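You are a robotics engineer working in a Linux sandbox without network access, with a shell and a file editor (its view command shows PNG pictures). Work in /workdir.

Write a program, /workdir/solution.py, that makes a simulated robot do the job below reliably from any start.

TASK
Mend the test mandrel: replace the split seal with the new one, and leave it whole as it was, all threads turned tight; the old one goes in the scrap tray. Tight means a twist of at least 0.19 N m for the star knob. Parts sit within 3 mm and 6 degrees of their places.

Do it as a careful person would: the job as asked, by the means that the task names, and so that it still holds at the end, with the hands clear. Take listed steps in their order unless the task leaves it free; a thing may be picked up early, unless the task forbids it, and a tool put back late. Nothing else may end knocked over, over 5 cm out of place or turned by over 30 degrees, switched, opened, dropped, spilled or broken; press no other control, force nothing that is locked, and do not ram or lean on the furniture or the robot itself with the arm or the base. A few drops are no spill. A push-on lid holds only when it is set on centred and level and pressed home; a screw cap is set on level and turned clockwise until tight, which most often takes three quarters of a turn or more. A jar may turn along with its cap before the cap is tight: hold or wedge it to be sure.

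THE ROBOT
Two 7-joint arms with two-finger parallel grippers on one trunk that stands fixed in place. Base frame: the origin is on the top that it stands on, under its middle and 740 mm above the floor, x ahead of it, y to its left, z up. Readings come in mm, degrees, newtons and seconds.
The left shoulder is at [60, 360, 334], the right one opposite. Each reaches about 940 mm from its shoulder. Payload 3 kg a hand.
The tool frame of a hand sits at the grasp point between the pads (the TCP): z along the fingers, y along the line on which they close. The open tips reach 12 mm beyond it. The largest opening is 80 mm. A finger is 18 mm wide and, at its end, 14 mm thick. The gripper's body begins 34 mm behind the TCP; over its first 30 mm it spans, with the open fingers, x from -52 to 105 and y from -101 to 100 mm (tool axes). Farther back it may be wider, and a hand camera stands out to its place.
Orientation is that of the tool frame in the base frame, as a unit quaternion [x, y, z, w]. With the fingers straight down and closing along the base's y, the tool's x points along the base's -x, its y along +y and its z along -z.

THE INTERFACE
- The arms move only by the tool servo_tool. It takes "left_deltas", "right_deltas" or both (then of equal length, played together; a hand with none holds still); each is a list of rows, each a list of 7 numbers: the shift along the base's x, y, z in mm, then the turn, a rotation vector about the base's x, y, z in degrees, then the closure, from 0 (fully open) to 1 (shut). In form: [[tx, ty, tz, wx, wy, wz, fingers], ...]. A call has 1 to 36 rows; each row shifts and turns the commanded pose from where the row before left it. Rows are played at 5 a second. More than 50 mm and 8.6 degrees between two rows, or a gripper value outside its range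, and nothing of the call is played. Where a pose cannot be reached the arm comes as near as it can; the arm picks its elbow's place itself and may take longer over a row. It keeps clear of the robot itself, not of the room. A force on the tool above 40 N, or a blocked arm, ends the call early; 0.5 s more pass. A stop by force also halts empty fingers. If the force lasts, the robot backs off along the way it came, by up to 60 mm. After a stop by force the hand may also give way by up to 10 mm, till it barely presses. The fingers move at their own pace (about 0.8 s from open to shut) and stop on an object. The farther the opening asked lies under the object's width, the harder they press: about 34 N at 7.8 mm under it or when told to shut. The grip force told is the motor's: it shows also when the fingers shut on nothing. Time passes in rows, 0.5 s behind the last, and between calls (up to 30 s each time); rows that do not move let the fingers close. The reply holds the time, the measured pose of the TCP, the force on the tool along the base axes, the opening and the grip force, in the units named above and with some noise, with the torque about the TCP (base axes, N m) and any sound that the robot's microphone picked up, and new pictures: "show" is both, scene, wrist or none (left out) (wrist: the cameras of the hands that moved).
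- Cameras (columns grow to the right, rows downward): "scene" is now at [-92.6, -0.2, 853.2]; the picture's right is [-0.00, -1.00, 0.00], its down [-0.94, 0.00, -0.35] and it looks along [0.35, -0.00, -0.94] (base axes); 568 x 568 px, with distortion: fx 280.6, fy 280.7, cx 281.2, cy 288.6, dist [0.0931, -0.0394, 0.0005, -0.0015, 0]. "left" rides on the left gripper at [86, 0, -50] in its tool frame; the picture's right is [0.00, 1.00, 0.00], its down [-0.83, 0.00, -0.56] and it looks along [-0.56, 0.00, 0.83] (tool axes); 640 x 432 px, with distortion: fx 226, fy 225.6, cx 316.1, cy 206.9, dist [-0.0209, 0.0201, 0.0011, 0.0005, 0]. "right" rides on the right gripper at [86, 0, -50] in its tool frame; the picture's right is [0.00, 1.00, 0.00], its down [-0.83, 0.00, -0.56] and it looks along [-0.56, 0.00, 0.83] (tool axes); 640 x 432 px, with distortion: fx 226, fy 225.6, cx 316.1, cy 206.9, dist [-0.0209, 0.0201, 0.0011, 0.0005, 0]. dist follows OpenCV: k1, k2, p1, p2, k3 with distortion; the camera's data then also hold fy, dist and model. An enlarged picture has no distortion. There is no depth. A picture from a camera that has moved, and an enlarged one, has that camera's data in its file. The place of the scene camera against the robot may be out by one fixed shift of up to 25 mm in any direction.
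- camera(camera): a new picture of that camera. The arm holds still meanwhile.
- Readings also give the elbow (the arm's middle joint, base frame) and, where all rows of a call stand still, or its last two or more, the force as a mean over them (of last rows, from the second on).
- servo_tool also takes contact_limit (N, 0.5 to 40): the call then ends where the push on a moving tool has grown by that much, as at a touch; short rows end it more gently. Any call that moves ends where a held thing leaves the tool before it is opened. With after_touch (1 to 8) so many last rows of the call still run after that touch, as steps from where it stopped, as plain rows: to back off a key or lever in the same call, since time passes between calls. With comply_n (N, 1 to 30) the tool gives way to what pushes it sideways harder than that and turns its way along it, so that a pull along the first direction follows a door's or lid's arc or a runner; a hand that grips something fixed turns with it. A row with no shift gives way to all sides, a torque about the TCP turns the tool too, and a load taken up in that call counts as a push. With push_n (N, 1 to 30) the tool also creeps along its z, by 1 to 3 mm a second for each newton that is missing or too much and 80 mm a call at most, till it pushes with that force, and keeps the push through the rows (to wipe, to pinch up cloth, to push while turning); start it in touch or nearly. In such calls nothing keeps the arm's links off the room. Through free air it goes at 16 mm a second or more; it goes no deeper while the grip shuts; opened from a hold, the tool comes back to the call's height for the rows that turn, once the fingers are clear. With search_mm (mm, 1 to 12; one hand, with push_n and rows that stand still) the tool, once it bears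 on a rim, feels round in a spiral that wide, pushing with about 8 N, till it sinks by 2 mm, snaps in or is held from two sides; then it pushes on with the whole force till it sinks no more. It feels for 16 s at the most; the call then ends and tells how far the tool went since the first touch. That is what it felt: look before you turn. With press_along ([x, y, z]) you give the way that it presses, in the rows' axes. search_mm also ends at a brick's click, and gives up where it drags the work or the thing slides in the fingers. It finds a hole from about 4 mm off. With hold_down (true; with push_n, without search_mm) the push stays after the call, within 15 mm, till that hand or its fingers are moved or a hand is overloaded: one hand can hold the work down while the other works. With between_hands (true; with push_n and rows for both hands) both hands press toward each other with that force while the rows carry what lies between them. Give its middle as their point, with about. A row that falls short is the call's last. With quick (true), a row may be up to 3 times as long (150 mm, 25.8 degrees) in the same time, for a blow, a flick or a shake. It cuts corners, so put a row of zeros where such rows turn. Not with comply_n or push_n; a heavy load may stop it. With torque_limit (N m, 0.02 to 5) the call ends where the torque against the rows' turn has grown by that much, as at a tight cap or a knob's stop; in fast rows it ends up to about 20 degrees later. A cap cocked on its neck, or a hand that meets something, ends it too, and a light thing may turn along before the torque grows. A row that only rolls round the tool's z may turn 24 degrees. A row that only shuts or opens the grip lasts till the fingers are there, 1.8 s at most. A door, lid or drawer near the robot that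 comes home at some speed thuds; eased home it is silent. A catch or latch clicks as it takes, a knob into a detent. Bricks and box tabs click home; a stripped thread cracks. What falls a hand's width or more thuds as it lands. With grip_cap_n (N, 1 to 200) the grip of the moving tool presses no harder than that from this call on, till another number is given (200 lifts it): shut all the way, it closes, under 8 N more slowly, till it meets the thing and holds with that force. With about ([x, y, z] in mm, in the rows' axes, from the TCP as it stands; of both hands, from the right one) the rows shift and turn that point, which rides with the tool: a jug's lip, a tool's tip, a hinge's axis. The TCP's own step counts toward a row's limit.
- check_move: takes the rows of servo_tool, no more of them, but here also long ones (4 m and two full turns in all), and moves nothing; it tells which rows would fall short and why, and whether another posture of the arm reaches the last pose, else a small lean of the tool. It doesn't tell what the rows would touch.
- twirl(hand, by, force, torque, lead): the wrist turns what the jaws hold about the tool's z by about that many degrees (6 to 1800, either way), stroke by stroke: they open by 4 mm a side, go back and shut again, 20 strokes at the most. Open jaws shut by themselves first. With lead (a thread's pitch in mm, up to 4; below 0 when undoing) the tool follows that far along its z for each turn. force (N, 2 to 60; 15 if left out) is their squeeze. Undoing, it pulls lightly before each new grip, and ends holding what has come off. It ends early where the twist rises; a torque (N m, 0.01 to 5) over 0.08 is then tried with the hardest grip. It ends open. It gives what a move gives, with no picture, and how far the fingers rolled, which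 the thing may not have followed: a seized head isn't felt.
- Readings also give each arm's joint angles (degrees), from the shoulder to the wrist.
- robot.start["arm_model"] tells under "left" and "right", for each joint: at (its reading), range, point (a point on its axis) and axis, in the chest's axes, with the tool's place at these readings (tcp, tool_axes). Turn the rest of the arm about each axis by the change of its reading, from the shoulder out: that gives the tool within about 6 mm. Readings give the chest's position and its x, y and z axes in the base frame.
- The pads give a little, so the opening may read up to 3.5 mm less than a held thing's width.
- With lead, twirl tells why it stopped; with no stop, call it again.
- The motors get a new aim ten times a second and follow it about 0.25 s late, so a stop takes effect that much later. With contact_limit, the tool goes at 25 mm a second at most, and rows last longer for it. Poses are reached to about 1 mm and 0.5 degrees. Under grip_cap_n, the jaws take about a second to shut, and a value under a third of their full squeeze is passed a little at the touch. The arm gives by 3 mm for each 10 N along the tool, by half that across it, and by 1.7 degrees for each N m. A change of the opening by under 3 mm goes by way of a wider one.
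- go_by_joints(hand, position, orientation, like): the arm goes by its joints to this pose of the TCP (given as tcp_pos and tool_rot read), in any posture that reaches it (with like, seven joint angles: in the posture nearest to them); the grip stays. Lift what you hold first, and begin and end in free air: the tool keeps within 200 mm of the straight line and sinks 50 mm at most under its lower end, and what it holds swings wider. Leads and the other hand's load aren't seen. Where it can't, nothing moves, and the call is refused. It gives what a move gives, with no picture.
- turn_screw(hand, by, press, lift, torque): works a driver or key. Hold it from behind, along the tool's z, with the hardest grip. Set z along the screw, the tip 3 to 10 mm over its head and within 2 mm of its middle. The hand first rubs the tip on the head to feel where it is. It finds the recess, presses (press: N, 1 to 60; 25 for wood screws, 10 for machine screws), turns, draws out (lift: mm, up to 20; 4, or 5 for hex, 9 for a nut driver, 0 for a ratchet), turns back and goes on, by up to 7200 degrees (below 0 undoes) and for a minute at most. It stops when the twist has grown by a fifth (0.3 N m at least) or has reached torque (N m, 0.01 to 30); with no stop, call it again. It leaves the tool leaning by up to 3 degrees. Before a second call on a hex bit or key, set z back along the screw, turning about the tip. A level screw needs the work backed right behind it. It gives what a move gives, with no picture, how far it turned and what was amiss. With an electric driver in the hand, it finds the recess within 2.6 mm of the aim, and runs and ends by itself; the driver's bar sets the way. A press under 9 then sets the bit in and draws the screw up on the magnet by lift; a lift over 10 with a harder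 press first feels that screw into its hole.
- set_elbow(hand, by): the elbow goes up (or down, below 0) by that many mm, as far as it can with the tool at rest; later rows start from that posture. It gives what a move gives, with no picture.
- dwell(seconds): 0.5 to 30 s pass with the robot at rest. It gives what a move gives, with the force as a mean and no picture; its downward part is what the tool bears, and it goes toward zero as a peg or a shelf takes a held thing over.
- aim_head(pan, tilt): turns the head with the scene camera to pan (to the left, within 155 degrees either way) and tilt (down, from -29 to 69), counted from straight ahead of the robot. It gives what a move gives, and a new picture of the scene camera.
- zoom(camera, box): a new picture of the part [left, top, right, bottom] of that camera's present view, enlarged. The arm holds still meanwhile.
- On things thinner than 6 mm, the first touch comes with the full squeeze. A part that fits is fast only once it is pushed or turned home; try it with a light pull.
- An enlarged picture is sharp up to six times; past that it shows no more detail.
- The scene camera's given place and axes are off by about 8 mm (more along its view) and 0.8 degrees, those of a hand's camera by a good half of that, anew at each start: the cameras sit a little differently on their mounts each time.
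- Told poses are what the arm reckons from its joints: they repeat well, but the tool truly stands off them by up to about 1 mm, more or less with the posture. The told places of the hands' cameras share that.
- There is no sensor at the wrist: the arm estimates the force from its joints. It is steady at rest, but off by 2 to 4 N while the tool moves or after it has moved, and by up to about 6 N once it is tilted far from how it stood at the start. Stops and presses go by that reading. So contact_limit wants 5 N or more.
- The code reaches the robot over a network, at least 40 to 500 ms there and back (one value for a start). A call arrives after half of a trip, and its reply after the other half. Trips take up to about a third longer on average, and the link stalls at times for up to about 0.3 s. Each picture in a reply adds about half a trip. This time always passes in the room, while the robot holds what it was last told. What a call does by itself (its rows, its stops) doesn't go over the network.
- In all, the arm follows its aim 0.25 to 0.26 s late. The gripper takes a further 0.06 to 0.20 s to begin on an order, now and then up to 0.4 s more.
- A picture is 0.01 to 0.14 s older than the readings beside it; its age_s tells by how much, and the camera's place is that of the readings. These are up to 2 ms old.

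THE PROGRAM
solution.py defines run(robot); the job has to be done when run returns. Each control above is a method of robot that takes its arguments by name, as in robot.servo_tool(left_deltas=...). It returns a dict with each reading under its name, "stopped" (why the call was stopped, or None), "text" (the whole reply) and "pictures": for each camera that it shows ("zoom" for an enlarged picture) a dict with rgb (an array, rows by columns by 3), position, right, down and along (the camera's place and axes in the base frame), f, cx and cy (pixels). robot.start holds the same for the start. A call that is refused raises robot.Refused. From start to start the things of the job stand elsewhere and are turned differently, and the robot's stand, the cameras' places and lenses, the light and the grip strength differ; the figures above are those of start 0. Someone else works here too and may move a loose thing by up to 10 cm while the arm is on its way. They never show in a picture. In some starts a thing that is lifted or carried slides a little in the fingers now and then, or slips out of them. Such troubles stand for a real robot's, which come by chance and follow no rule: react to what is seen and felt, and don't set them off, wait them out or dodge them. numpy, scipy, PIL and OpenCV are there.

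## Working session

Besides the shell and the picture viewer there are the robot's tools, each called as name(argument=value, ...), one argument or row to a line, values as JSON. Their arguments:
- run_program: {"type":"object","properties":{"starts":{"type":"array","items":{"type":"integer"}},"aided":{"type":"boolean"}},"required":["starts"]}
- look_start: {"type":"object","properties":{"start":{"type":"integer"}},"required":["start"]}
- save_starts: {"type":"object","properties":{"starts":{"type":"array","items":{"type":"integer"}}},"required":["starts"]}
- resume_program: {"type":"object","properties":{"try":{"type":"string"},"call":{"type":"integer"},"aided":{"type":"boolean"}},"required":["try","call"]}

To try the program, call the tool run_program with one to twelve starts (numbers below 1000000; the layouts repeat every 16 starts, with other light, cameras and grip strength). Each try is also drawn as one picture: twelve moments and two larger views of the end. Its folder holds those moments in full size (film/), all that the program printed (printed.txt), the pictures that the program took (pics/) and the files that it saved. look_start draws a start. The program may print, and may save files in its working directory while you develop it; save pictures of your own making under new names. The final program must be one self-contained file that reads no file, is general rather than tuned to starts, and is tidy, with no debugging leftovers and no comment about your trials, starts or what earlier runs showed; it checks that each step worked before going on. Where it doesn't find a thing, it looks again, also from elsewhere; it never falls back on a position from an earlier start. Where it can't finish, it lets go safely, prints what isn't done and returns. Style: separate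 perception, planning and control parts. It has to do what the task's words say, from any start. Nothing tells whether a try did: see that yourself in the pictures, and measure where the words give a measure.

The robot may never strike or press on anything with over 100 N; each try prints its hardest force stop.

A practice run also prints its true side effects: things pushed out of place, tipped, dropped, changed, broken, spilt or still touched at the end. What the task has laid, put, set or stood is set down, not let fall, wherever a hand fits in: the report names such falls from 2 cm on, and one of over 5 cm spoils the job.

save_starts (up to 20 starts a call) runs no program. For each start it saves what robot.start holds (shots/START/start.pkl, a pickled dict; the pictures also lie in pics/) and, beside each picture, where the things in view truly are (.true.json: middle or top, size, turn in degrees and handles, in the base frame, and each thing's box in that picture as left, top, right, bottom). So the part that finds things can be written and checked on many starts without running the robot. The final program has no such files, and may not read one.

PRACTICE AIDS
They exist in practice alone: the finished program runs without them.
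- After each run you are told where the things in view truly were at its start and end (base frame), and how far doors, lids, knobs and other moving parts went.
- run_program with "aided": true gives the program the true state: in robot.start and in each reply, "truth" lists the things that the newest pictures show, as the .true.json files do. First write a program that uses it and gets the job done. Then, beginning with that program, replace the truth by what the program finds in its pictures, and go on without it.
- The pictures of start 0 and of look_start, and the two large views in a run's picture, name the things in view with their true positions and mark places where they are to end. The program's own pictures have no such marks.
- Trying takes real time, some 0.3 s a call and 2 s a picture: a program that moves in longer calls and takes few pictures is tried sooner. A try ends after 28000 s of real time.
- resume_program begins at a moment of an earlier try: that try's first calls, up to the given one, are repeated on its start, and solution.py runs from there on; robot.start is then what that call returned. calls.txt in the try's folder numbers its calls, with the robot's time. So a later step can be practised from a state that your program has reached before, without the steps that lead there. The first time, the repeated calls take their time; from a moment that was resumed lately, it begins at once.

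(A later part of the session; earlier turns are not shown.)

```bash
cd /workdir; cat src/0head.py src/1perception.py
```

```text
"""Replace the split seal of the port test mandrel.

The star knob and the pressure ring are taken off and laid aside, the split seal is laid in the
scrap tray, and the new seal, the ring and the knob go back on; the knob is then turned tight.

The file has four parts: perception (pictures to places), planning (places to hand poses and
routes), control (moves of the robot), and the job that ties them together.
Units are mm, degrees and newtons, in the base frame unless said otherwise.
"""
from contextlib import suppress
from dataclasses import dataclass, field
from itertools import chain, islice, product

import cv2
import numpy as np
from scipy.optimize import least_squares
from scipy.spatial.transform import Rotation

# ======================================================================================
# The things of the job and the robot's build
# ======================================================================================


@dataclass(frozen=True)
class Part:
    name: str
    radius: float
    height: float
    grip_height: float  # of the TCP over the part's middle when it is held
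    warmth: tuple       # range of log(R / B)
    greenness: tuple    # range of log(G * G / (R * B))
    seat: float         # height of its middle on the whole mandrel

    @property
    def opening(self):
        """How far the fingers are opened to go round it."""
        return 2 * self.radius + 7


KNOB = Part("star knob", 23.0, 26.0, 4.0, (-0.10, 0.32), (-0.10, 0.16), 109.0)
RING = Part("pressure ring", 23.0, 14.0, 6.7, (0.27, 3.0), (0.05, 3.0), 88.0)
OLD_SEAL = Part("split seal", 27.0, 16.0, 5.7, (0.23, 0.95), (-0.17, 0.11), 73.0)
NEW_SEAL = Part("new seal", 27.0, 16.0, 5.7, (0.75, 3.0), (-3.0, -0.10), 73.0)

KNOB_LOBES = 6
KNOB_RADII = (22.8, 20.8, 19.3)                # from the tip of a lobe to the hollow beside it
KNOB_UPPER_EDGE, KNOB_UNDERSIDE = 11.2, -0.5   # heights over the knob's middle
KNOB_HUB_RADIUS = 11.8
THREAD_PITCH = 1.5
POST_RADIUS, STUD_TOP = 10.0, 109.0
TIGHT = 0.19                                   # N m
PLATE = np.array([120.0, 150.0, 15.0])
BOLTS = np.array([[x, y, 17.5] for x in (-46.6, 46.6) for y in (-61.5, 61.5)])
BOLT_RADIUS = 5.0
TRAY = np.array([130.0, 150.0, 22.0])
TRAY_WALL, TRAY_FLOOR, TRAY_CORNER = 3.0, 4.0, 12.0
LEAFLET = np.array([193.0, 420.0, 265.0])
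LEAFLET_LEAN = 0.555  # how far its face falls back for each mm of height

SIDE = {"left": 1.0, "right": -1.0}
SHOULDER = {hand: np.array([60.0, 360.0 * side, 334.0]) for hand, side in SIDE.items()}
FINGERS_DOWN = Rotation.from_quat([0.0, 1.0, 0.0, 0.0])
FULL_OPENING = 80.0
GRIPPER_COLOUR = np.array([1.03, 1.0, 0.92])
UP = np.array([0.0, 0.0, 1.0])
# The fixed body of the robot: boxes as (low corner, high corner), rods as (end, end, radius).
BODY_BOXES = [((-95, 265, 0), (90, 455, 100)), ((-95, -455, 0), (90, -265, 100)),
              ((-100, -27, 90), (85, 27, 122))]
BODY_RODS = [((60, 360, 0), (60, 360, 70), 75), ((60, -360, 0), (60, -360, 70), 75),
             ((60, 360, 0), (60, 360, 334), 62), ((60, -360, 0), (60, -360, 334), 62),
             ((0, 0, 0), (0, 0, 50), 55), ((10, 0, 120), (-130, 0, 800), 22)]


class Trouble(Exception):
    """A step did not work; it may be tried again."""


class NoWay(Trouble):
    """The hand cannot get to where it is wanted."""


@dataclass
class Frame:
    """A position and an orientation."""
    at: np.ndarray
    turn: Rotation

    def out(self, points):
        return np.asarray(points, float) @ self.turn.as_matrix().T + self.at

    def into(self, points):
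        return (np.asarray(points, float) - self.at) @ self.turn.as_matrix()

    def __mul__(self, inner):
        return Frame(self.out(inner.at), self.turn * inner.turn)

    def seen_from(self, other):
        return Frame(other.into(self.at), other.turn.inv() * self.turn)

    @property
    def axis(self):
        return self.turn.apply(UP)

    @property
    def tilt(self):
        return float(np.degrees(np.arccos(np.clip(self.axis[2], -1, 1))))

    @property
    def heading(self):
        return bearing(self.turn.apply([1.0, 0.0, 0.0]))


def spin(vector):
    return Rotation.from_rotvec(np.array(vector, float), degrees=True)


def flat_frame(x, y, z=0.0, heading=0.0):
    return Frame(np.array([x, y, z], float), spin(UP * heading))


def bearing(vector):
    return float(np.degrees(np.arctan2(vector[1], vector[0])))


def wrap(angle, period=360.0):
    return (angle + period / 2) % period - period / 2


def norm(vectors):
    return np.linalg.norm(vectors, axis=-1)


def unit(vectors):
    return vectors / np.maximum(norm(vectors), 1e-9)[..., None]


def corners(low, high):
    return np.array(list(product(*zip(low, high))), float)


def finger_boxes(opening):
    """The two tips, then the two stems, in the tool frame."""
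    half = opening / 2
    return [((-9, half, -12), (9, half + 14, 12)), ((-9, -half - 14, -12), (9, -half, 12)),
            ((-11, half + 4, -40), (11, half + 28, -12)),
            ((-11, -half - 28, -40), (11, -half - 4, -12))]


def circle(radius, z, count=48):
    angle = np.linspace(0, 2 * np.pi, count, endpoint=False)
    return np.column_stack([radius * np.cos(angle), radius * np.sin(angle), np.zeros(count) + z])


def knob_radius(points):
    """How far the knob reaches out in the direction of each point."""
    angle = np.degrees(np.arctan2(points[:, 1], points[:, 0]))
    return np.interp(abs(wrap(angle, 360 / KNOB_LOBES)), np.linspace(0, 180 / KNOB_LOBES, 3), KNOB_RADII)


def rims(part):
    """The edge loops of a part in its own frame, each with the way (up or down) its flat side faces."""
    half = part.height / 2
    if part is not KNOB:
        bevel = 0.3
        return [(circle(part.radius - bevel, way * (half - bevel), 96), way) for way in (1, -1)]
    radius = knob_radius(circle(1, 0, 96))
    return [(circle(radius, KNOB_UPPER_EDGE, 96), 1), (circle(radius, KNOB_UNDERSIDE, 96), -1),
            (circle(KNOB_HUB_RADIUS, -half), -1)]


def rim_points(part):
    return np.vstack([loop for loop, _ in rims(part)])


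@dataclass
class Bench:
    """What is known about the things on the table."""
    mandrel: Frame = None
    scrap_tray: Frame = None
    seal_tray: Frame = None
    leaflet: Frame = None                      # at the middle of its front foot edge
    parts: dict = field(default_factory=dict)  # Part -> Frame, for those that are not held

    def trays(self):
        return [tray for tray in (self.scrap_tray, self.seal_tray) if tray is not None]

    def floor(self, point):
        """The height of what lies under a point."""
        if covers(self.mandrel, PLATE, point):
            return PLATE[2]
        return TRAY_FLOOR if any(covers(tray, TRAY, point) for tray in self.trays()) else 0.0

    def floors_near(self, point):
        return sorted({self.floor(point + offset) for offset in circle(14, 0, 8)})

    def on_post(self, point):
        return norm(point[:2] - self.mandrel.at[:2]) < 20 and point[2] > 60

    def stack(self):
        """The parts on the mandrel's post, from the bottom up."""
        return sorted((part for part, frame in self.parts.items() if self.on_post(frame.at)),
                      key=lambda part: part.seat)

    def stack_height(self):
        tops = [self.parts[part].at[2] + part.height / 2 for part in self.stack()]
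        return max(tops, default=NEW_SEAL.seat - NEW_SEAL.height / 2)

    def column_height(self):
        return max(STUD_TOP, self.stack_height())


@dataclass
class Load:
    """A part in the fingers, with its pose in the tool frame."""
    part: Part
    frame: Frame


def covers(frame, size, point, inset=0.0):
    return bool(np.all(abs(frame.into(point)[:2]) < size[:2] / 2 - inset))


# ======================================================================================
# Perception
# ======================================================================================


def colour_cast(picture):
    """The tint of a hand's camera, judged by the gripper's body at the foot of its picture."""
    rgb = np.asarray(picture["rgb"], float)
    body = np.median(rgb[-14:-4, rgb.shape[1] // 3:-rgb.shape[1] // 3], axis=(0, 1)) + 8
    return body / body[1] / GRIPPER_COLOUR


class View:
    """One picture, free of distortion and tint, with the pose of its camera."""

    def __init__(self, picture, mount, cast):
        self.focal = np.array([picture["f"], picture.get("fy", picture["f"])], float)
        self.centre = np.array([picture["cx"], picture["cy"]], float)
        rgb = np.ascontiguousarray(picture["rgb"], np.uint8)
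        self.clear = np.ones(rgb.shape[:2], np.uint8)
        if picture.get("dist") is not None:
            lens = np.array([[self.focal[0], 0, self.centre[0]],
                             [0, self.focal[1], self.centre[1]], [0, 0, 1]])
            rgb, self.clear = (cv2.undistort(layer, lens, np.array(picture["dist"], float))
                               for layer in (rgb, self.clear))
        self.glare = np.clip((rgb[..., :2].min(-1) - 236.0) / 10, 0, 1)
        self.rgb = cv2.GaussianBlur((rgb / cast).astype(np.float32), (0, 0), 0.7)
        red, self.light, blue = cv2.split(np.log(self.rgb + 8))
        self.redness, self.warmth, self.greenness = red - self.light, red - blue, 2 * self.light - red - blue
        axes = np.array([picture["right"], picture["down"], picture["along"]], float).T
        self.told = Frame(np.array(picture["position"], float), Rotation.from_matrix(axes))
        self.remount(mount)

    def remount(self, mount):
        """Correct the told camera pose by a shift and a turn in the camera's own axes."""
        self.camera = self.told * Frame(np.array(mount[:3]), spin(mount[3:]))

    def project(self, points):
        local = self.camera.into(points)
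        return local[..., :2] / np.maximum(local[..., 2:], 5.0) * self.focal + self.centre

    def on_level(self, pixels, z):
        flat = (np.asarray(pixels, float) - self.centre) / self.focal
        rays = self.camera.turn.apply(np.concatenate([flat, np.ones_like(flat[..., :1])], -1))
        return self.camera.at + rays * (z - self.camera.at[2]) / np.minimum(rays[..., 2:], -1e-3)

    def scale(self, point):
        """Pixels for each mm at a point."""
        return self.focal[0] / max(self.camera.into(point)[2], 20.0)

    def hide(self, points):
        """Leave out whatever lies behind the convex body with these corners."""
        if np.any(self.camera.into(points)[:, 2] > 5):
            hull = cv2.convexHull(np.round(self.project(points)).astype(np.int32))
            cv2.fillConvexPoly(self.clear, hull, 0)

    def hide_hand(self, tool, opening):
        for low, high in finger_boxes(opening):
            self.hide(tool.out(corners(np.array(low) - 1.0, np.array(high) + 1.0)))
        self.hide(tool.out(corners((-30, -104, -70), (30, 104, -33))))

    def hide_robot(self):
        for low, high in BODY_BOXES:
            self.hide(corners(low, high))
        for start, end, radius in BODY_RODS:
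            ceiling = self.camera.at[2] - 60
            share = np.clip((ceiling - start[2]) / (end[2] - start[2]), 0, 1)
            top = np.array(start) + share * (np.array(end) - start)
            self.hide(np.vstack([circle(radius, 0) + start, circle(radius, 0) + top]))

    def shows(self, pixels):
        return sample(self.clear, pixels, cv2.INTER_NEAREST) > 0

    def likeness(self, part):
        """From 0 to 1 for each pixel: how well its colour suits a part."""
        def within(layer, limits):
            return np.clip(np.minimum(layer - limits[0], limits[1] - layer) / 0.08 + 0.5, 0, 1)
        suits = within(self.warmth, part.warmth) * within(self.greenness, part.greenness)
        if part is KNOB:
            usual = np.percentile(self.light[::4, ::4], 70)
            suits = suits * np.clip((usual - 0.22 - self.light) / 0.2, 0, 1)
        return (np.maximum(suits, self.glare) if part is RING else suits).astype(np.float32)

    def mark(self, part):
        """A layer in which a part stands out from what it lies on by about 1."""
        return -self.light / 0.6 if part is KNOB else self.likeness(part)


def sample(layer, pixels, how=cv2.INTER_LINEAR):
    """The values of a picture at pixels (an array of any shape, by 2); 0 outside of it."""
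    flat = np.clip(pixels.reshape(-1, 2), -9, 9999).astype(np.float32)
    table = np.zeros((-(-len(flat) // 1024) * 1024, 2), np.float32)
    table[:len(flat)] = flat
    values = cv2.remap(layer, table.reshape(-1, 1024, 2), None, how)
    return values.reshape(len(table), -1)[:len(flat)].reshape(pixels.shape[:-1] + layer.shape[2:])


# ---- Plate, trays and leaflet: the pose at which an outline has the best contrast ----

def rectangle_probes(size):
    """Pairs of points just inside and just outside of the top edge of a block."""
    def probes(gap):
        along = np.linspace(-0.8, 0.8, 7)
        edge = np.array([p for t in along for p in ((1, t), (-1, t), (t, 1), (t, -1))])
        outward = np.column_stack([np.trunc(edge), np.zeros(len(edge))])
        points = np.column_stack([edge * size[:2] / 2, np.full(len(edge), size[2])])
        return points - gap * outward, points + gap * outward
    return probes


def tray_rim_probes(gap):
    """Points on the bright top of a tray's wall, paired with points to either side of it."""
    beside = rectangle_probes(TRAY - [TRAY_WALL, TRAY_WALL, 0])
    return np.vstack(beside(0.0)), np.vstack(beside(gap + 2.0))


def leaflet_probes(gap):
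    half = LEAFLET[1] / 2
    edge = [(y, 0, 0, -1) for y in np.linspace(-half + 12, half - 12, 16)]
    edge += [(side * half, z, side, 0) for side in (-1, 1) for z in np.linspace(15, 200, 8)]
    y, z, out_y, out_z = np.array(edge).T
    inside = np.column_stack([(z - gap * out_z) * LEAFLET_LEAN, y - gap * out_y, z - gap * out_z])
    return inside, np.column_stack([z * LEAFLET_LEAN + gap * out_z, y + gap * out_y, z])


def outline_contrast(views, layers, pairs, xs, ys, headings):
    """The best of a grid of poses, as (contrast, x, y, heading)."""
    places = np.array([(x, y, 0.0) for x in xs for y in ys])
    best = (-np.inf, 0.0, 0.0, 0.0)
    for heading in headings:
        total, count = 0.0, 0.2 * len(views) * len(pairs[0])
        for view, layer in zip(views, layers):
            inner, outer = (view.project(places[:, None] + spin(UP * heading).apply(p)) for p in pairs)
            shown = view.shows(inner) & view.shows(outer)
            total = total + (np.tanh(sample(layer, inner) - sample(layer, outer)) * shown).sum(1)
            count = count + 0.8 * shown.sum(1)
        score = total / count
        best = max(best, (score.max(), *places[score.argmax(), :2], heading))
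    return best


def refine_outline(views, layers, probes, frame, stages):
    """Search ever closer round a pose; a stage is (gap, step in mm, step in degrees)."""
    x, y, heading = *frame.at[:2], frame.heading
    steps = np.arange(-3, 4)
    for gap, step, turn in stages:
        score, x, y, heading = outline_contrast(views, layers, probes(gap), x + step * steps,
< truncated lines 370-442 >
...d to the edges in the picture ----

@dataclass
class Edges:
    """Points of a part's outline (in its own frame) and the picture's edges next to them."""
    view: View
    points: np.ndarray
    normals: np.ndarray
    pixels: np.ndarray
    weights: np.ndarray
    colour: np.ndarray  # how well what lies just inside of each edge suits the part
    scale: float

    def misses(self, frame):
        offsets = self.view.project(frame.out(self.points)) - self.pixels
        return (offsets * self.normals).sum(1) / self.scale

    def residuals(self, frame, spread):
        misses = self.misses(frame) / max(spread, 0.4 / self.scale)
        return self.weights * np.sign(misses) * np.sqrt(np.log1p(misses ** 2))

    def hits(self, frame):
        return (abs(self.misses(frame)) < max(0.6, 0.9 / self.scale)) & (self.weights > 0.3)


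def within_knob(points, sight):
    """Which points of a lower edge of the knob are seen against, or hidden by, the rest of it."""
    def at_level(z):
        return (points + sight * ((z - points[:, 2]) / sight[:, 2])[:, None])[:, :2]
    if points[0, 2] > KNOB_UNDERSIDE - 1:
        return norm(at_level(-KNOB.height / 2)) < KNOB_HUB_RADIUS
    return np.any([norm(at_level(z)) < knob_radius(at_level(z)) for z in (KNOB_UNDERSIDE, KNOB_UPPER_EDGE)], 0)


def outline(view, part, frame):
    """The points of a part that lie on its outline in a view, and the outline's normals there."""
    eye = frame.into(view.camera.at)
    points, tangents, outward = [], [], []
    for loop, way in rims(part):
        tangent = np.roll(loop, -1, 0) - loop
        middle = loop + tangent / 2
        wall = unit(np.cross(tangent, UP))
        sight = eye - middle
        keep = (way * sight[:, 2] > 0) != ((wall * sight).sum(1) > 0)
        if part is KNOB and way < 0:
            keep &= ~within_knob(middle, sight)
        points.append(middle[keep])
        tangents.append(unit(tangent[keep]))
        outward.append((wall + way * UP)[keep])
    points = np.vstack(points)
    pixels = view.project(frame.out(points))
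    along, away = (view.project(frame.out(points + 0.2 * np.vstack(step))) - pixels
                   for step in (tangents, outward))
    normals = unit(along[:, ::-1] * [1, -1])
    normals *= np.sign((normals * away).sum(1))[:, None]
    shown = view.shows(pixels)
    return points[shown], normals[shown]


def match_edges(view, likeness, part, frame, reach):
    """Look up to `reach` mm across the expected outline for where the part's colour ends."""
    points, normals = outline(view, part, frame)
    scale = view.scale(frame.at)
    pixels = view.project(frame.out(points))
    if len(points) < 8:
        return Edges(view, points, normals, pixels, *np.zeros((2, len(points))), scale)
    span = max(2.5, reach * scale)
    offsets = np.arange(-span, span + 0.25, 0.5)
    line = pixels[:, None] + offsets[:, None] * normals[:, None]
    across = normals[:, None]
    aside = across[..., ::-1] * [1, -1]
    step = norm(sum(sample(view.rgb, line + k * aside + across) - sample(view.rgb, line + k * aside - across)
                    for k in (-1.2, 0, 1.2)) / 3)
    depth = np.clip(1.2 * scale, 2.0, 5.0)
    inside, outside = sample(likeness, line - depth * across), sample(likeness, line + depth * across)
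    merit = step * (0.2 + inside) * (1 - 0.75 * outside) * view.shows(line + depth * across)
    merit *= view.shows(line - across) * (1 - 0.4 * (offsets / span) ** 2)
    peak = (step >= np.roll(step, 1, 1)) & (step >= np.roll(step, -1, 1))
    peak[:, [0, -1]] = False
    merit *= peak
    rows, best = np.arange(len(points)), np.clip(merit.argmax(1), 1, len(offsets) - 2)
    before, top, after = (step[rows, best + k] for k in (-1, 0, 1))
    shift = offsets[best] + 0.25 * np.clip((after - before) / np.maximum(2 * top - before - after, 1e-3), -1, 1)
    return Edges(view, points, normals, pixels + shift[:, None] * normals,
                 np.clip(merit[rows, best] / 10, 0, 1), inside[rows, best], scale)


def fit_part(views, part, guess, prior, reaches=(6.0, 3.0, 1.5, 1.0)):
    """The pose of a part near a guess, and the share of its outline that the pictures confirm."""
    colours = [view.likeness(part) for view in views]
    frame = guess
    for reach in reaches:
        edges = [match_edges(view, colour, part, frame, reach) for view, colour in zip(views, colours)]

        def moved(change, base=frame):
            return Frame(base.at + change[:3], spin(change[3:]) * base.turn)

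        def residuals(change):
            trial = moved(change)
            return np.concatenate([e.residuals(trial, reach / 4) for e in edges] + [prior(trial), change / 10])

        frame = moved(least_squares(residuals, np.zeros(6), max_nfev=12).x)
    hits = np.concatenate([e.hits(frame) for e in edges])
    coloured = np.concatenate([e.colour for e in edges]) @ hits
    return frame, float(min(hits.sum(), 2 * coloured)) / max(len(hits), 56)


def lobe_turns(part):
    return [spin(UP * angle) for angle in ((0, 20, -20) if part is KNOB else (0,))]


def fit_level(views, part, at, upside_down=False, z_spread=0.3):
    """Fit a part that lies level, with its middle near a point."""
    def prior(frame):
        return np.append(frame.axis[:2] * 600, (frame.at[2] - at[2]) * 3 / z_spread)
    side = spin([180 * upside_down, 0, 0])
    return best_fit(fit_part(views, part, Frame(np.array(at, float), turn * side), prior)
                    for turn in lobe_turns(part))


def slid_to_level(view, point, z):
    """The point at a height that a view shows in the same place as a given one."""
    return view.on_level(view.project(point), z)


def fit_resting(views, part, near, floors):
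    """Fit a part that lies flat, either way up, on a floor at one of some heights."""
    places = [slid_to_level(views[0], near, floor + part.height / 2) for floor in floors]
    upright = best_fit(fit_level(views, part, at) for at in places)
    if part is not KNOB:
        return upright
    return best_fit([upright] + [fit_level(views, part, at, upside_down=True) for at in places])


def fit_lying(views, part, near, floors):
    """Fit a part that lies or leans in any attitude; the flat ones are tried first."""
    level = fit_resting(views, part, near, floors)
    if level[1] > 0.85:
        return level
    body = rim_points(part)

    def prior(frame):
        lowest = frame.out(body)[:, 2].min()
        return [(lowest - np.clip(lowest, floors[0], floors[-1])) * 3]

    guesses = []
    for tilt, heading in product((25, 55, 88, 150) if part is KNOB else (25, 55, 88), range(0, 360, 45)):
        turn = spin(UP * heading) * spin([tilt, 0, 0])
        at = slid_to_level(views[0], near, floors[0] - turn.apply(body)[:, 2].min())
        guesses.append(fit_part(views, part, Frame(at, turn), prior, (10.0, 4.0)))
    guesses.sort(key=lambda fit: -fit[1])
    tilted = best_fit(fit_part(views, part, Frame(guess.at, guess.turn * turn), prior)
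                      for guess, _ in guesses[:5] for turn in lobe_turns(part))
    return tilted if tilted[1] > level[1] + 0.1 else level


def fit_on_post(views, part, mandrel):
    """Fit a part that is on the post: on its seat, or else hung up anywhere above it."""
    seat = mandrel.at + UP * part.seat
    seated = fit_level(views, part, seat, z_spread=2.0)
    if seated[1] > 0.8:
        return seated

    def prior(frame):
        return np.append((frame.at - seat)[:2] * 0.5, frame.axis[:2] * 10)

    higher = best_fit(fit_part(views, part, Frame(seat + UP * rise, turn), prior, (8.0, 5.0, 2.5, 1.2, 1.0))
                      for rise in range(5, int(STUD_TOP + 15 - part.seat), 7) for turn in lobe_turns(part))
    return higher if higher[1] > seated[1] + 0.1 else seated


def fit_held(view, part, tool, expected):
    """The pose of a held part in the tool frame, and how well the picture confirms it."""
    def prior(frame):
        held = frame.seen_from(tool)
        return np.append((held.at - expected.at) * [0.2, 1.0, 0.2], held.axis[1] * 100)
    guess = tool * expected
    frame, support = best_fit(fit_part([view], part, Frame(guess.at, guess.turn * turn), prior,
                                       (8.0, 5.0, 2.5, 1.2, 1.0)) for turn in lobe_turns(part))
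    return frame.seen_from(tool), support


def spot_part(view, part):
    """Places on the table where a patch of a part's colour and size stands out, with their scores."""
    step = 3.0
    xs, ys = np.meshgrid(np.arange(-150, 670, step), np.arange(-750, 750, step))
    grid = np.dstack([xs, ys, np.full(xs.shape, 0.6 * part.height)])
    pixels = view.project(grid)
    shown = (view.shows(pixels) & (view.camera.into(grid)[..., 2] > 20)).astype(np.float32)
    mark, likeness = (sample(layer, pixels) * shown for layer in (view.mark(part), view.likeness(part)))
    across, along = np.meshgrid(*[np.arange(-15, 16) * step / part.radius] * 2)
    radius, sector = np.hypot(across, along), np.arctan2(across, along) // (np.pi / 4) % 4

    def mean_over(layer, region):
        total, share = (cv2.filter2D(values, -1, region / region.sum()) for values in (layer, shown))
        return np.where(share > 0.45, total / np.maximum(share, 0.45), np.nan)

    body, border = abs(radius - 0.67) < 0.28, abs(radius - 1.42) < 0.23
    beside = np.fmax.reduce([mean_over(mark, border & (sector == k)) for k in range(4)])
    score = np.nan_to_num((mean_over(mark, body) - beside) * mean_over(likeness, body))
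    spots = []
    while len(spots) < 4 and score.max() > 0.25:
        spots.append((grid[np.unravel_index(score.argmax(), score.shape)], score.max()))
        score[norm(grid - spots[-1][0]) < 1.6 * part.radius] = 0
    return spots


def find_part(views, part, bench):
    """The pose of a loose part, where it was last or else lying flat elsewhere; None if it is not seen."""
    last = bench.parts.get(part)
    trials = [(fit_resting, *spot) for view in views for spot in spot_part(view, part)]
    trials.sort(key=lambda trial: -trial[2])
    if last and share_shown(views, last.out(rim_points(part))) > 0.6:
        trials.insert(0, (fit_resting if abs(last.axis[2]) > 0.99 else fit_lying, last.at, 0.7))
    for fit, place, score in trials:
        frame, support = fit(views, part, place, bench.floors_near(place))
        if support + 0.2 * min(score, 1) > 0.9:
            return frame
    return None


def update_bench(bench, views, parts):
    """Bring the bench up to date with wide pictures. Returns the names of the things that are seen."""
    found = {"leaflet": find_leaflet(views, bench.leaflet)}
    bench.leaflet = found["leaflet"] or bench.leaflet
    for view in views if bench.leaflet else []:
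        view.hide(leaflet_corners(bench.leaflet))
    found["mandrel"] = bench.mandrel = bench.mandrel or find_plate(views)
    for view in views if bench.mandrel else []:
        view.hide(bench.mandrel.out(np.vstack([circle(28, 30), circle(26, bench.column_height())])))
    found["scrap tray"] = find_tray(views, True, bench.scrap_tray)
    found["seal tray"] = find_tray(views, False, bench.seal_tray)
    bench.scrap_tray = found["scrap tray"] or bench.scrap_tray
    bench.seal_tray = found["seal tray"] or bench.seal_tray
    for part in parts:
        found[part.name] = find_part(views, part, bench)
        if found[part.name]:
            bench.parts[part] = found[part.name]
    return {name for name, frame in found.items() if frame}


# ---- The mandrel's axis and the true seat of a hand camera, found together ----

def find_bolt(view, expected, reach):
    """The pixel of a bolt's head near where it is expected, or None."""
    step = 0.5
    grid = np.arange(-reach - 8, reach + 8 + step / 2, step)
    pixels = view.project(np.stack([*np.meshgrid(grid, grid), np.zeros((len(grid),) * 2)], -1) + expected)
    paint = cv2.GaussianBlur(sample(view.light - 3 * np.minimum(view.redness, 0.1), pixels), (0, 0), 1)
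    disc = np.hypot(*np.meshgrid(*[np.arange(-8, 8 + step / 2, step)] * 2))
    score = cv2.matchTemplate(paint, np.clip(disc - BOLT_RADIUS, -0.5, 0.5).astype(np.float32),
                              cv2.TM_CCOEFF_NORMED)
    row, column = np.unravel_index(score.argmax(), score.shape)
    if score.max() < 0.8 or not (0 < row < len(score) - 1 and 0 < column < len(score) - 1):
        return None
    fine = [(a - c) / (2 * (a - 2 * b + c)) for a, b, c in
            (score[row, column - 1:column + 2], score[row - 1:row + 2, column])]
    pixel = view.project(expected + np.append((np.array([column, row]) + fine) * step - reach, 0))
    return pixel if view.shows(pixel[None])[0] else None


def sight_axis(view, mandrel):
    """The foot of the mandrel's axis as it appears from the arm's present posture."""
    found = [(bolt, find_bolt(view, bolt, 4)) for bolt in mandrel.out(BOLTS)]
    shifts = [view.on_level(pixel, bolt[2]) - bolt for bolt, pixel in found if pixel is not None]
    return mandrel.at + sum(shifts) / (len(shifts) + 0.5)


def calibrate(views, mandrel, doubt, top_part):
    """Fit the camera's mount and the mandrel's pose to the plate's bolts and the topmost part.

    `doubt` is how far off the given mandrel may be. Returns the mount and the mandrel.
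    """
    def unpack(values):
        for view in views:
            view.remount(values[:6])
        plate = flat_frame(*(mandrel.at[:2] + values[6:8]), 0.0, mandrel.heading + values[8])
        return plate, flat_frame(*(plate.at[:2] + values[9:11]), seat + values[11], values[12])

    def residuals(values, bolts, edges):
        plate, top = unpack(values)
        misses = np.ravel([(view.project(plate.out(bolt)) - pixel) / view.scale(plate.at) / 0.4
                           for view, bolt, pixel in bolts])
        return np.concatenate([np.sign(misses) * np.sqrt(2 * np.log1p(misses ** 2)), values / spreads]
                              + [0.25 * e.residuals(top, 0.4) for e in edges])

    seat = top_part.seat if top_part else 0.0
    play = 0.1 if top_part is KNOB else 0.4
    spreads = np.array([3, 3, 8, 0.3, 0.3, 0.3, doubt, doubt, doubt / 3, play, play, 0.4, 1e3])
    values = np.zeros(len(spreads))
    for bolt_reach, edge_reach in ((18, None), (5, None), (3, 2.5), (3, 1.0)):
        plate, top = unpack(values)
        bolts = [(view, bolt, find_bolt(view, plate.out(bolt), bolt_reach)) for view in views for bolt in BOLTS]
        bolts = [found for found in bolts if found[2] is not None]
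        if len(bolts) < len(views) + 2:
            raise Trouble("the bolts of the mandrel's plate are not seen")
        edges = []
        if edge_reach and top_part:
            top, _ = fit_level(views[-1:], top_part, top.at, z_spread=3.0)
            values[12] = top.heading
            edges = [match_edges(view, view.likeness(top_part), top_part, top, edge_reach) for view in views]
        values = least_squares(residuals, values, args=(bolts, edges), max_nfev=40).x
    return values[:6], unpack(values)[0]
```

```bash
cd /workdir; sed -n 142,225p src/1perception.py; cat src/2planning.py
```

```text
def refine_outline(views, layers, probes, frame, stages):
    """Search ever closer round a pose; a stage is (gap, step in mm, step in degrees)."""
    x, y, heading = *frame.at[:2], frame.heading
    steps = np.arange(-3, 4)
    for gap, step, turn in stages:
        score, x, y, heading = outline_contrast(views, layers, probes(gap), x + step * steps,
                                                y + step * steps, heading + turn * steps)
    return flat_frame(x, y, 0.0, heading), score


def search_table(views, layers, pairs, last, steps=(14, 14), headings=range(-90, 90, 15)):
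    """A rough pose: anywhere on the table, or within a hand's move of where the thing was last."""
    low, high = ((0, -480), (500, 560)) if last is None else (last.at[:2] - 125, last.at[:2] + 125)
    xs, ys = (np.arange(*span) for span in zip(low, high, steps))
    _, x, y, heading = outline_contrast(views, layers, pairs, xs, ys, headings)
    return flat_frame(x, y, 0, heading)


def best_fit(fits):
    return max(fits, key=lambda fit: fit[1])


def find_plate(views):
    layers = [-np.minimum(view.redness, 0.05) / 0.08 for view in views]
    probes = rectangle_probes(PLATE)
    rough = search_table(views, layers, probes(11.0), None)
    frame, score = best_fit(refine_outline(views, layers, probes, rough * flat_frame(0, 0, 0, quarter),
                                           [(7.0, 3.5, 3.0), (4.0, 1.2, 1.0)]) for quarter in (0, 90))
    return frame if score > 0.45 else None


def yellowness(view):
    return np.clip(view.greenness - 0.15, 0, 0.4) / 0.2


def share_shown(views, points):
    return np.any([view.shows(view.project(points)) for view in views], axis=0).mean()


def find_tray(views, yellow, last):
    """Find a tray by the colour of its floor and by its bright rim; None if it is not well seen."""
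    shine = [(view.light + view.redness) / 0.12 for view in views]
    colour = [yellowness(view) if yellow else bright * 0.3 - 4 * yellowness(view)
              for view, bright in zip(views, shine)]
    floor = rectangle_probes(TRAY * [1, 1, 0])(24.0)[0], rectangle_probes(TRAY)(12.0)[1]

    def fit(guess, bonus):
        frame, rim = refine_outline(views, shine, tray_rim_probes, guess, [(2.5, 1.2, 1.0), (1.5, 0.4, 0.3)])
        fill = outline_contrast(views, colour, floor, frame.at[:1], frame.at[1:2], [frame.heading])[0]
        seen = share_shown(views, frame.out(tray_rim_probes(0.0)[0])) > 0.55 and rim > 0.2 and fill > 0.1
        return frame, seen * (rim + fill / 3 + bonus)

    rough, steps = search_table(views, colour, floor, last), np.arange(-24, 25, 3.0)
    fits = [fit(last, 0.1)] if last else []
    for first in (-45, 45):
        _, x, y, heading = outline_contrast(views, shine, tray_rim_probes(3.0), rough.at[0] + steps,
                                            rough.at[1] + steps, range(first, first + 90, 3))
        fits.append(fit(flat_frame(x, y, 0, heading), 0.0))
    frame, score = best_fit(fits)
    return frame if score > 0.47 else None


def find_leaflet(views, last):
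    light = [view.light / 0.15 for view in views]
    paper = [cv2.morphologyEx(layer, cv2.MORPH_CLOSE, np.ones((5, 5))) for layer in light]
    rough = search_table(views, paper, leaflet_probes(9.0), last, (7, 16), range(-39, 40, 3))
    frame, score = refine_outline(views, light, leaflet_probes, rough, [(6.0, 3.5, 0.8), (4.0, 1.2, 0.3)])
    if last and refine_outline(views, light, leaflet_probes, last, [(4.0, 1.5, 0.4)])[1] > score - 0.2:
        return last
    return frame if score > 0.6 else None


def leaflet_corners(leaflet):
    half, top = LEAFLET[1] / 2 + 2, LEAFLET[2] + 4
    return leaflet.out([(x, y, z) for y in (-half, half)
                        for x, z in ((0, 0), (top * LEAFLET_LEAN, top), (LEAFLET[0], 0))])


# ---- Parts: a model's outline is fitted to the edges in the picture ----

@dataclass
class Edges:
    """Points of a part's outline (in its own frame) and the picture's edges next to them."""
    view: View
# ======================================================================================
# Planning
# A pose of a hand is [x, y, z, yaw, pitch]: fingers down, turned by yaw (which is not
# wrapped, so that it tells how far the wrist is wound up), then leaned about the line on
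# which the fingers close. A pitch above 0 lifts the hand's camera.
# ======================================================================================

WRIST_RANGE = (-200.0, 110.0)
WRIST_LENGTH, WRIST_OFFSET = 207.0, 88.0
FOLDED_REACH, FULL_REACH = 218.0, 700.0  # from the shoulder to the wrist
CAMERA_DOWN = 34.0                       # the pitch at which the camera looks straight down
PITCHES = (0, -10, 10, -18, 20, 32, 42)
HOVER = 42.0
SURVEY_ROUNDS = 3
HIGH = 400.0                             # a height of the TCP that clears all things on the table


def tool_frame(pose):
    return Frame(np.array(pose[:3], float), spin(UP * pose[3]) * FINGERS_DOWN * spin([0, pose[4], 0]))


def shifted(pose, shift):
    return np.asarray(pose, float) + np.append(shift, [0, 0])


def at_height(pose, z):
    return shifted(pose, UP * (z - pose[2]))


def steps_along(start, waypoints, step, turn):
    """The poses on straight lines through waypoints, at most so many mm and degrees apart."""
    poses = [np.asarray(start, float)]
    for waypoint in waypoints:
        change = np.asarray(waypoint, float) - poses[-1]
        count = int(max(1, np.ceil(norm(change[:3]) / step), np.ceil(norm(change[3:]) / turn)))
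        poses.extend(np.linspace(poses[-1], waypoint, count + 1)[1:])
    return poses[1:]


def wrist_angle(hand, pose):
    """About what the arm's last joint reads at a pose."""
    return SIDE[hand] * (pose[3] - bearing(pose[:3] - SHOULDER[hand]))


def yaw_for_wrist(hand, point, angle):
    return bearing(point[:3] - SHOULDER[hand]) + SIDE[hand] * angle


def wrist_centre(hand, pose):
    tool = tool_frame(pose)
    flange = tool.at - WRIST_LENGTH * tool.axis
    inward = SHOULDER[hand] - flange
    return flange + WRIST_OFFSET * unit(inward - (inward @ tool.axis) * tool.axis)


def within_reach(hand, pose):
    """A quick guess; the robot's own check has the last word."""
    return (FOLDED_REACH < norm(wrist_centre(hand, pose) - SHOULDER[hand]) < FULL_REACH
            and WRIST_RANGE[0] <= wrist_angle(hand, pose) <= WRIST_RANGE[1])


def reaches_upright(hand, point):
    return within_reach(hand, np.append(point, [yaw_for_wrist(hand, point, 0), 0]))


def level_pitch(load):
    """The pitch of the hand at which its load is level, either way up."""
    axis = load.frame.axis
    return wrap(bearing((-axis[2], axis[0])), 180)


def is_upturned(load):
    """Whether the load is the knob, held with its hub toward the palm."""
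    return load.part is KNOB and load.frame.axis[2] > 0


# ---- Clearance between the hand and the things round it ----

def box_surface(low, high, spacing):
    grid = np.array(list(product(*(np.linspace(a, b, int(np.ceil((b - a) / spacing)) + 1)
                                   for a, b in zip(low, high)))))
    return grid[np.any((grid == low) | (grid == high), axis=1)]


HAND_BODY = np.vstack([box_surface((-34, -103, -105), (34, 103, -34), 24),
                       box_surface((-52, -30, -105), (106, 30, -34), 24)]
                      + [circle(55, z, 12) for z in (-135, -170, -205, -240, -275)])


def box_distance(points, low, high):
    over = np.maximum(np.subtract(low, points), points - high)
    return norm(np.maximum(over, 0)) + np.minimum(over.max(-1), 0)


def rod_distance(points, start, end, radius):
    axis = np.subtract(end, start)
    along = (points - start) @ unit(axis)
    radial = norm(points - start - along[..., None] * unit(axis))
    return box_distance(np.stack([radial, along], -1), (-radius, 0), (radius, norm(axis)))


def tray_distance(points):
    """From the walls of a tray, for points in its frame."""
    core = TRAY[:2] / 2 - TRAY_CORNER
    outside = box_distance(points[..., :2], -core, core) - TRAY_CORNER
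    return box_distance(np.stack([outside, points[..., 2]], -1), (-TRAY_WALL, 0), (0, TRAY[2]))


def leaflet_distance(points):
    face = points @ unit(np.array([-1, 0, LEAFLET_LEAN]))
    return np.maximum(face, box_distance(points, LEAFLET * [0, -0.5, 0], LEAFLET * [1, 0.5, 1]))


def things_distance(bench, points, wanted=None, column=True):
    """From all that is on the table, but for a wanted part and, if so told, the mandrel's column."""
    local = bench.mandrel.into(points)
    distances = [box_distance(local, PLATE * [-0.5, -0.5, 0], PLATE * [0.5, 0.5, 1]),
                 box_distance(points - bench.mandrel.at, (0, -9, 0), (92, 9, 34))]  # the hose
    if column:
        distances += [rod_distance(local, (0, 0, 0), UP * bench.stack_height(), NEW_SEAL.radius),
                      rod_distance(local, (0, 0, 0), UP * STUD_TOP, POST_RADIUS + 6)]
    if bench.leaflet:
        distances.append(leaflet_distance(bench.leaflet.into(points)))
    distances += [tray_distance(tray.into(points)) for tray in bench.trays()]
    distances += [rod_distance(frame.into(points), -UP * part.height / 2, UP * part.height / 2, part.radius)
                  for part, frame in bench.parts.items() if part is not wanted and not bench.on_post(frame.at)]
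    return np.min(distances)


def robot_distance(points):
    return np.min([box_distance(points, *box) for box in BODY_BOXES]
                  + [rod_distance(points, *rod) for rod in BODY_RODS])


def finger_points(opening):
    """Points on the fingers; round their very ends they lie closer together than a tray's wall is thick."""
    boxes = finger_boxes(opening)
    ends = [np.insert(box_surface(low[:2], high[:2], 1.5), 2, low[2], axis=1) for low, high in boxes[:2]]
    return np.vstack([box_surface(low, high, 8) for low, high in boxes] + ends)


def hover_over(bench, goal):
    """The pose over a goal from which the hand looks at it and goes straight down."""
    if bench.on_post(goal):
        return at_height(goal, max(goal[2] + 32, STUD_TOP + 30))
    return shifted(goal, UP * HOVER)


def ease(bench, hand, pose, fingers, wanted):
    """How much room the hand has at a pose, up to what is ample; None if it has too little."""
    if not within_reach(hand, pose):
        return None
    tool = tool_frame(pose)
    body, column = tool.out(HAND_BODY), not bench.on_post(pose)
    room = min(things_distance(bench, body, wanted, column) - 3, body[:, 2].min() * 2 - 6,
               things_distance(bench, tool.out(fingers), wanted, column) * 3 + 1.5)
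    own_room = robot_distance(body)
    return min(room, 25) + min(own_room, 35) / 3 if room > 0 and own_room > -15 else None


def best_poses(bench, hand, options, part, yaw_now):
    """Rank (pose, cost) options by room and cost; of very like ones only the best is kept."""
    fingers = finger_points(part.opening)
    scored = [(ease(bench, hand, pose, fingers, part), cost, pose) for pose, cost in options]
    ranked = sorted(((room - cost - abs(pose[3] - yaw_now) / 20, pose) for room, cost, pose in scored
                     if room is not None), key=lambda entry: -entry[0])
    kept = []
    for _, pose in ranked:
        if all(abs(pose[3] - other[3]) > 14 or abs(pose[4] - other[4]) > 4 for other in kept):
            kept.append(pose)
    return kept


# ---- Where to grip and where to put ----

def yaws_round(hand, point, spacing):
    return [yaw_for_wrist(hand, point, angle) for angle in np.arange(WRIST_RANGE[0] + 5, WRIST_RANGE[1], spacing)]


def grip_pose(bench, part, yaw, pitch, lift):
    frame = bench.parts[part]
    if abs(frame.axis[2]) > 0.97 and (frame.axis[2] > 0 or part is not KNOB):
        point = frame.at + UP * part.grip_height
    else:
        point = frame.out(UP * (KNOB_UPPER_EDGE / 2 if part is KNOB else 0)) + UP * lift
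    tips = 12 * np.cos(np.radians(pitch)) + 9 * abs(np.sin(np.radians(pitch)))
    return np.array([point[0], point[1], max(point[2], bench.floor(point) + tips + 1.5), yaw, pitch])


def grip_poses(bench, hand, part, yaw_now):
    """Poses from which a part can be gripped across its diameter, best first."""
    frame = bench.parts[part]
    choices = yaws_round(hand, frame.at, 5), PITCHES, [0]
    if bench.on_post(frame.at):
        choices = [post_yaw(bench, hand)], [0], [0]
    if abs(frame.axis[2]) < 0.99:
        choices = bearing(frame.axis) + np.arange(-540, 541, 180), PITCHES, [0, 4, 8]
    options = []
    for yaw, pitch, lift in product(*choices):
        pose = grip_pose(bench, part, yaw, pitch, lift)
        load = Load(part, frame.seen_from(tool_frame(pose)))
        options.append((pose, abs(level_pitch(load)) / 2 + 40 * is_upturned(load) + lift))
    return best_poses(bench, hand, options, part, yaw_now)


def post_yaw(bench, hand):
    """The yaw for all work on the post: it leaves the wrist room to turn both ways."""
    return yaw_for_wrist(hand, bench.mandrel.at, -50)


def taking_pose(hand, giver, offered):
    """The pose that grips a held-up knob from above, with the fingers between those of the giver."""
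    point = offered.at + UP * KNOB.grip_height
    easy = yaw_for_wrist(hand, point, -45)
    return np.append(point, [easy + wrap(giver.heading + 90 - easy, 180), 0])


def carrying_pose(load, point, yaw, pitch):
    """The pose that brings the middle of a load to a point."""
    return np.append(point - tool_frame([0, 0, 0, yaw, pitch]).out(load.frame.at), [yaw, pitch])


def laying_pose(bench, load, spot, yaw, pitch):
    """The pose at which a load touches what lies under a spot."""
    turn = tool_frame([0, 0, 0, yaw, pitch]).turn * load.frame.turn
    height = bench.floor(spot) - turn.apply(rim_points(load.part))[:, 2].min()
    return carrying_pose(load, np.append(spot[:2], height), yaw, pitch)


def laying_poses(bench, hand, load, spot, yaw_now):
    """Poses that lay a load down on a spot, as level as may be; best first."""
    level = level_pitch(load)
    pitches = [level] if PITCHES[3] - 2 < level < PITCHES[-2] + 2 else [p for p in PITCHES if p * level > 0]
    options = [(laying_pose(bench, load, spot, yaw, pitch), 3 * abs(pitch - level))
               for yaw in yaws_round(hand, spot, 10) for pitch in pitches]
    return best_poses(bench, hand, options, load.part, yaw_now)


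def is_free(bench, spot, part):
    """Whether a part can lie on a spot of the table with room for fingers round it and its neighbours."""
    point = np.append(spot[:2], 8.0)[None]
    return (bench.floor(spot) == 0 and things_distance(bench, point) > part.radius + 22
            and robot_distance(point) > 85
            and all(norm((frame.at - spot)[:2]) > 85 for frame in bench.parts.values()))


def free_spots(bench, hands, part):
    """Spots of the table that all these hands reach with ease, nearest to the mandrel first."""
    spots = [np.array([x, y, 0.0]) for x in range(120, 400, 10) for y in range(-260, 261, 10)]
    spots.sort(key=lambda spot: norm(spot - bench.mandrel.at)
               + sum(max(0, 400 - norm((spot - SHOULDER[hand])[:2])) for hand in hands))
    offered = []
    for spot in spots:
        if (all(norm((spot - shoulder)[:2]) > (325 if hand in hands else 200) for hand, shoulder in SHOULDER.items())
                and all(norm(spot - other) > 25 for other in offered) and is_free(bench, spot, part)):
            offered.append(spot)
            yield spot


def tray_spots(tray):
    return [tray.out([x, y, 0.0]) for x, y in ((0, 0), (0, 20), (0, -20))]


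# ---- Routes ----

def route_is_clear(bench, start, route, tips):
    """Whether the hand keeps its distance along a route; near the two ends it may be closer."""
    for pose in steps_along(start, route, 15, 10):
        tool = tool_frame(pose)
        margin = min(12, norm((pose - start)[:3]) / 4 - 4, norm((pose - route[-1])[:3]) / 4 + 2)
        if things_distance(bench, tool.out(np.vstack([HAND_BODY, tips]))) < margin:
            return False
    return True


def routes(bench, hand, start, end, opening, load):
    """Clear routes to a pose, short and low ones first; the last waypoint but one is over the end."""
    tips = np.vstack([finger_points(opening)] + ([load.frame.out(rim_points(load.part)[::4])] if load else []))
    middle = [205, -50 * SIDE[hand], 190]
    detours = [[], [np.append(middle, start[3:]), np.append(middle, end[3:])]]

    def drawn_back(pose, z):
        axis = tool_frame(pose).axis
        return shifted(pose, axis * max(z - pose[2], 0) / axis[2])

    for (leaving, arriving), detour in product(((145, 145), (100, 145), (145, 100), (175, 175), (320, 320)), detours):
        route = [drawn_back(start, leaving), *detour, drawn_back(end, arriving), end]
        if route_is_clear(bench, start, route, tips):
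            yield route


def survey_poses(hand, round_number):
    """Poses from which the hand's camera looks down on the table; each round looks from elsewhere."""
    places = (((300, -60, HIGH), (300, 170, HIGH)), ((360, 230, HIGH), (370, -230, HIGH)),
              ((230, 60, HIGH - 40), (380, 40, HIGH + 40)))[round_number]
    return [np.array([x, -SIDE[hand] * y, z, 0, CAMERA_DOWN]) for x, y, z in places]


def second_look_poses(hand, pose):
    """Poses from which the camera sees what is under the hand from another side."""
    poses = [at_height(pose, max(pose[2], 150)) + [0, 0, 0, turn, 0] for turn in (70, -70, 0)]
    return [pose for pose in poses if within_reach(hand, pose)]


def mandrel_view_poses(bench, hand):
    """Poses from which a hand's camera sees the mandrel from several sides."""
    over = bench.mandrel.at + UP * 165
    if reaches_upright(hand, over):
        return [np.append(over, [post_yaw(bench, hand) + SIDE[hand] * turn, 0]) for turn in (90, -90, 0)]
    outward = unit((over - SHOULDER[hand]) * [1, 1, 0])
    return [np.append(over + 60 * outward + 50 * UP, [yaw_for_wrist(hand, over, turn), CAMERA_DOWN])
            for turn in (25, -25)]
```

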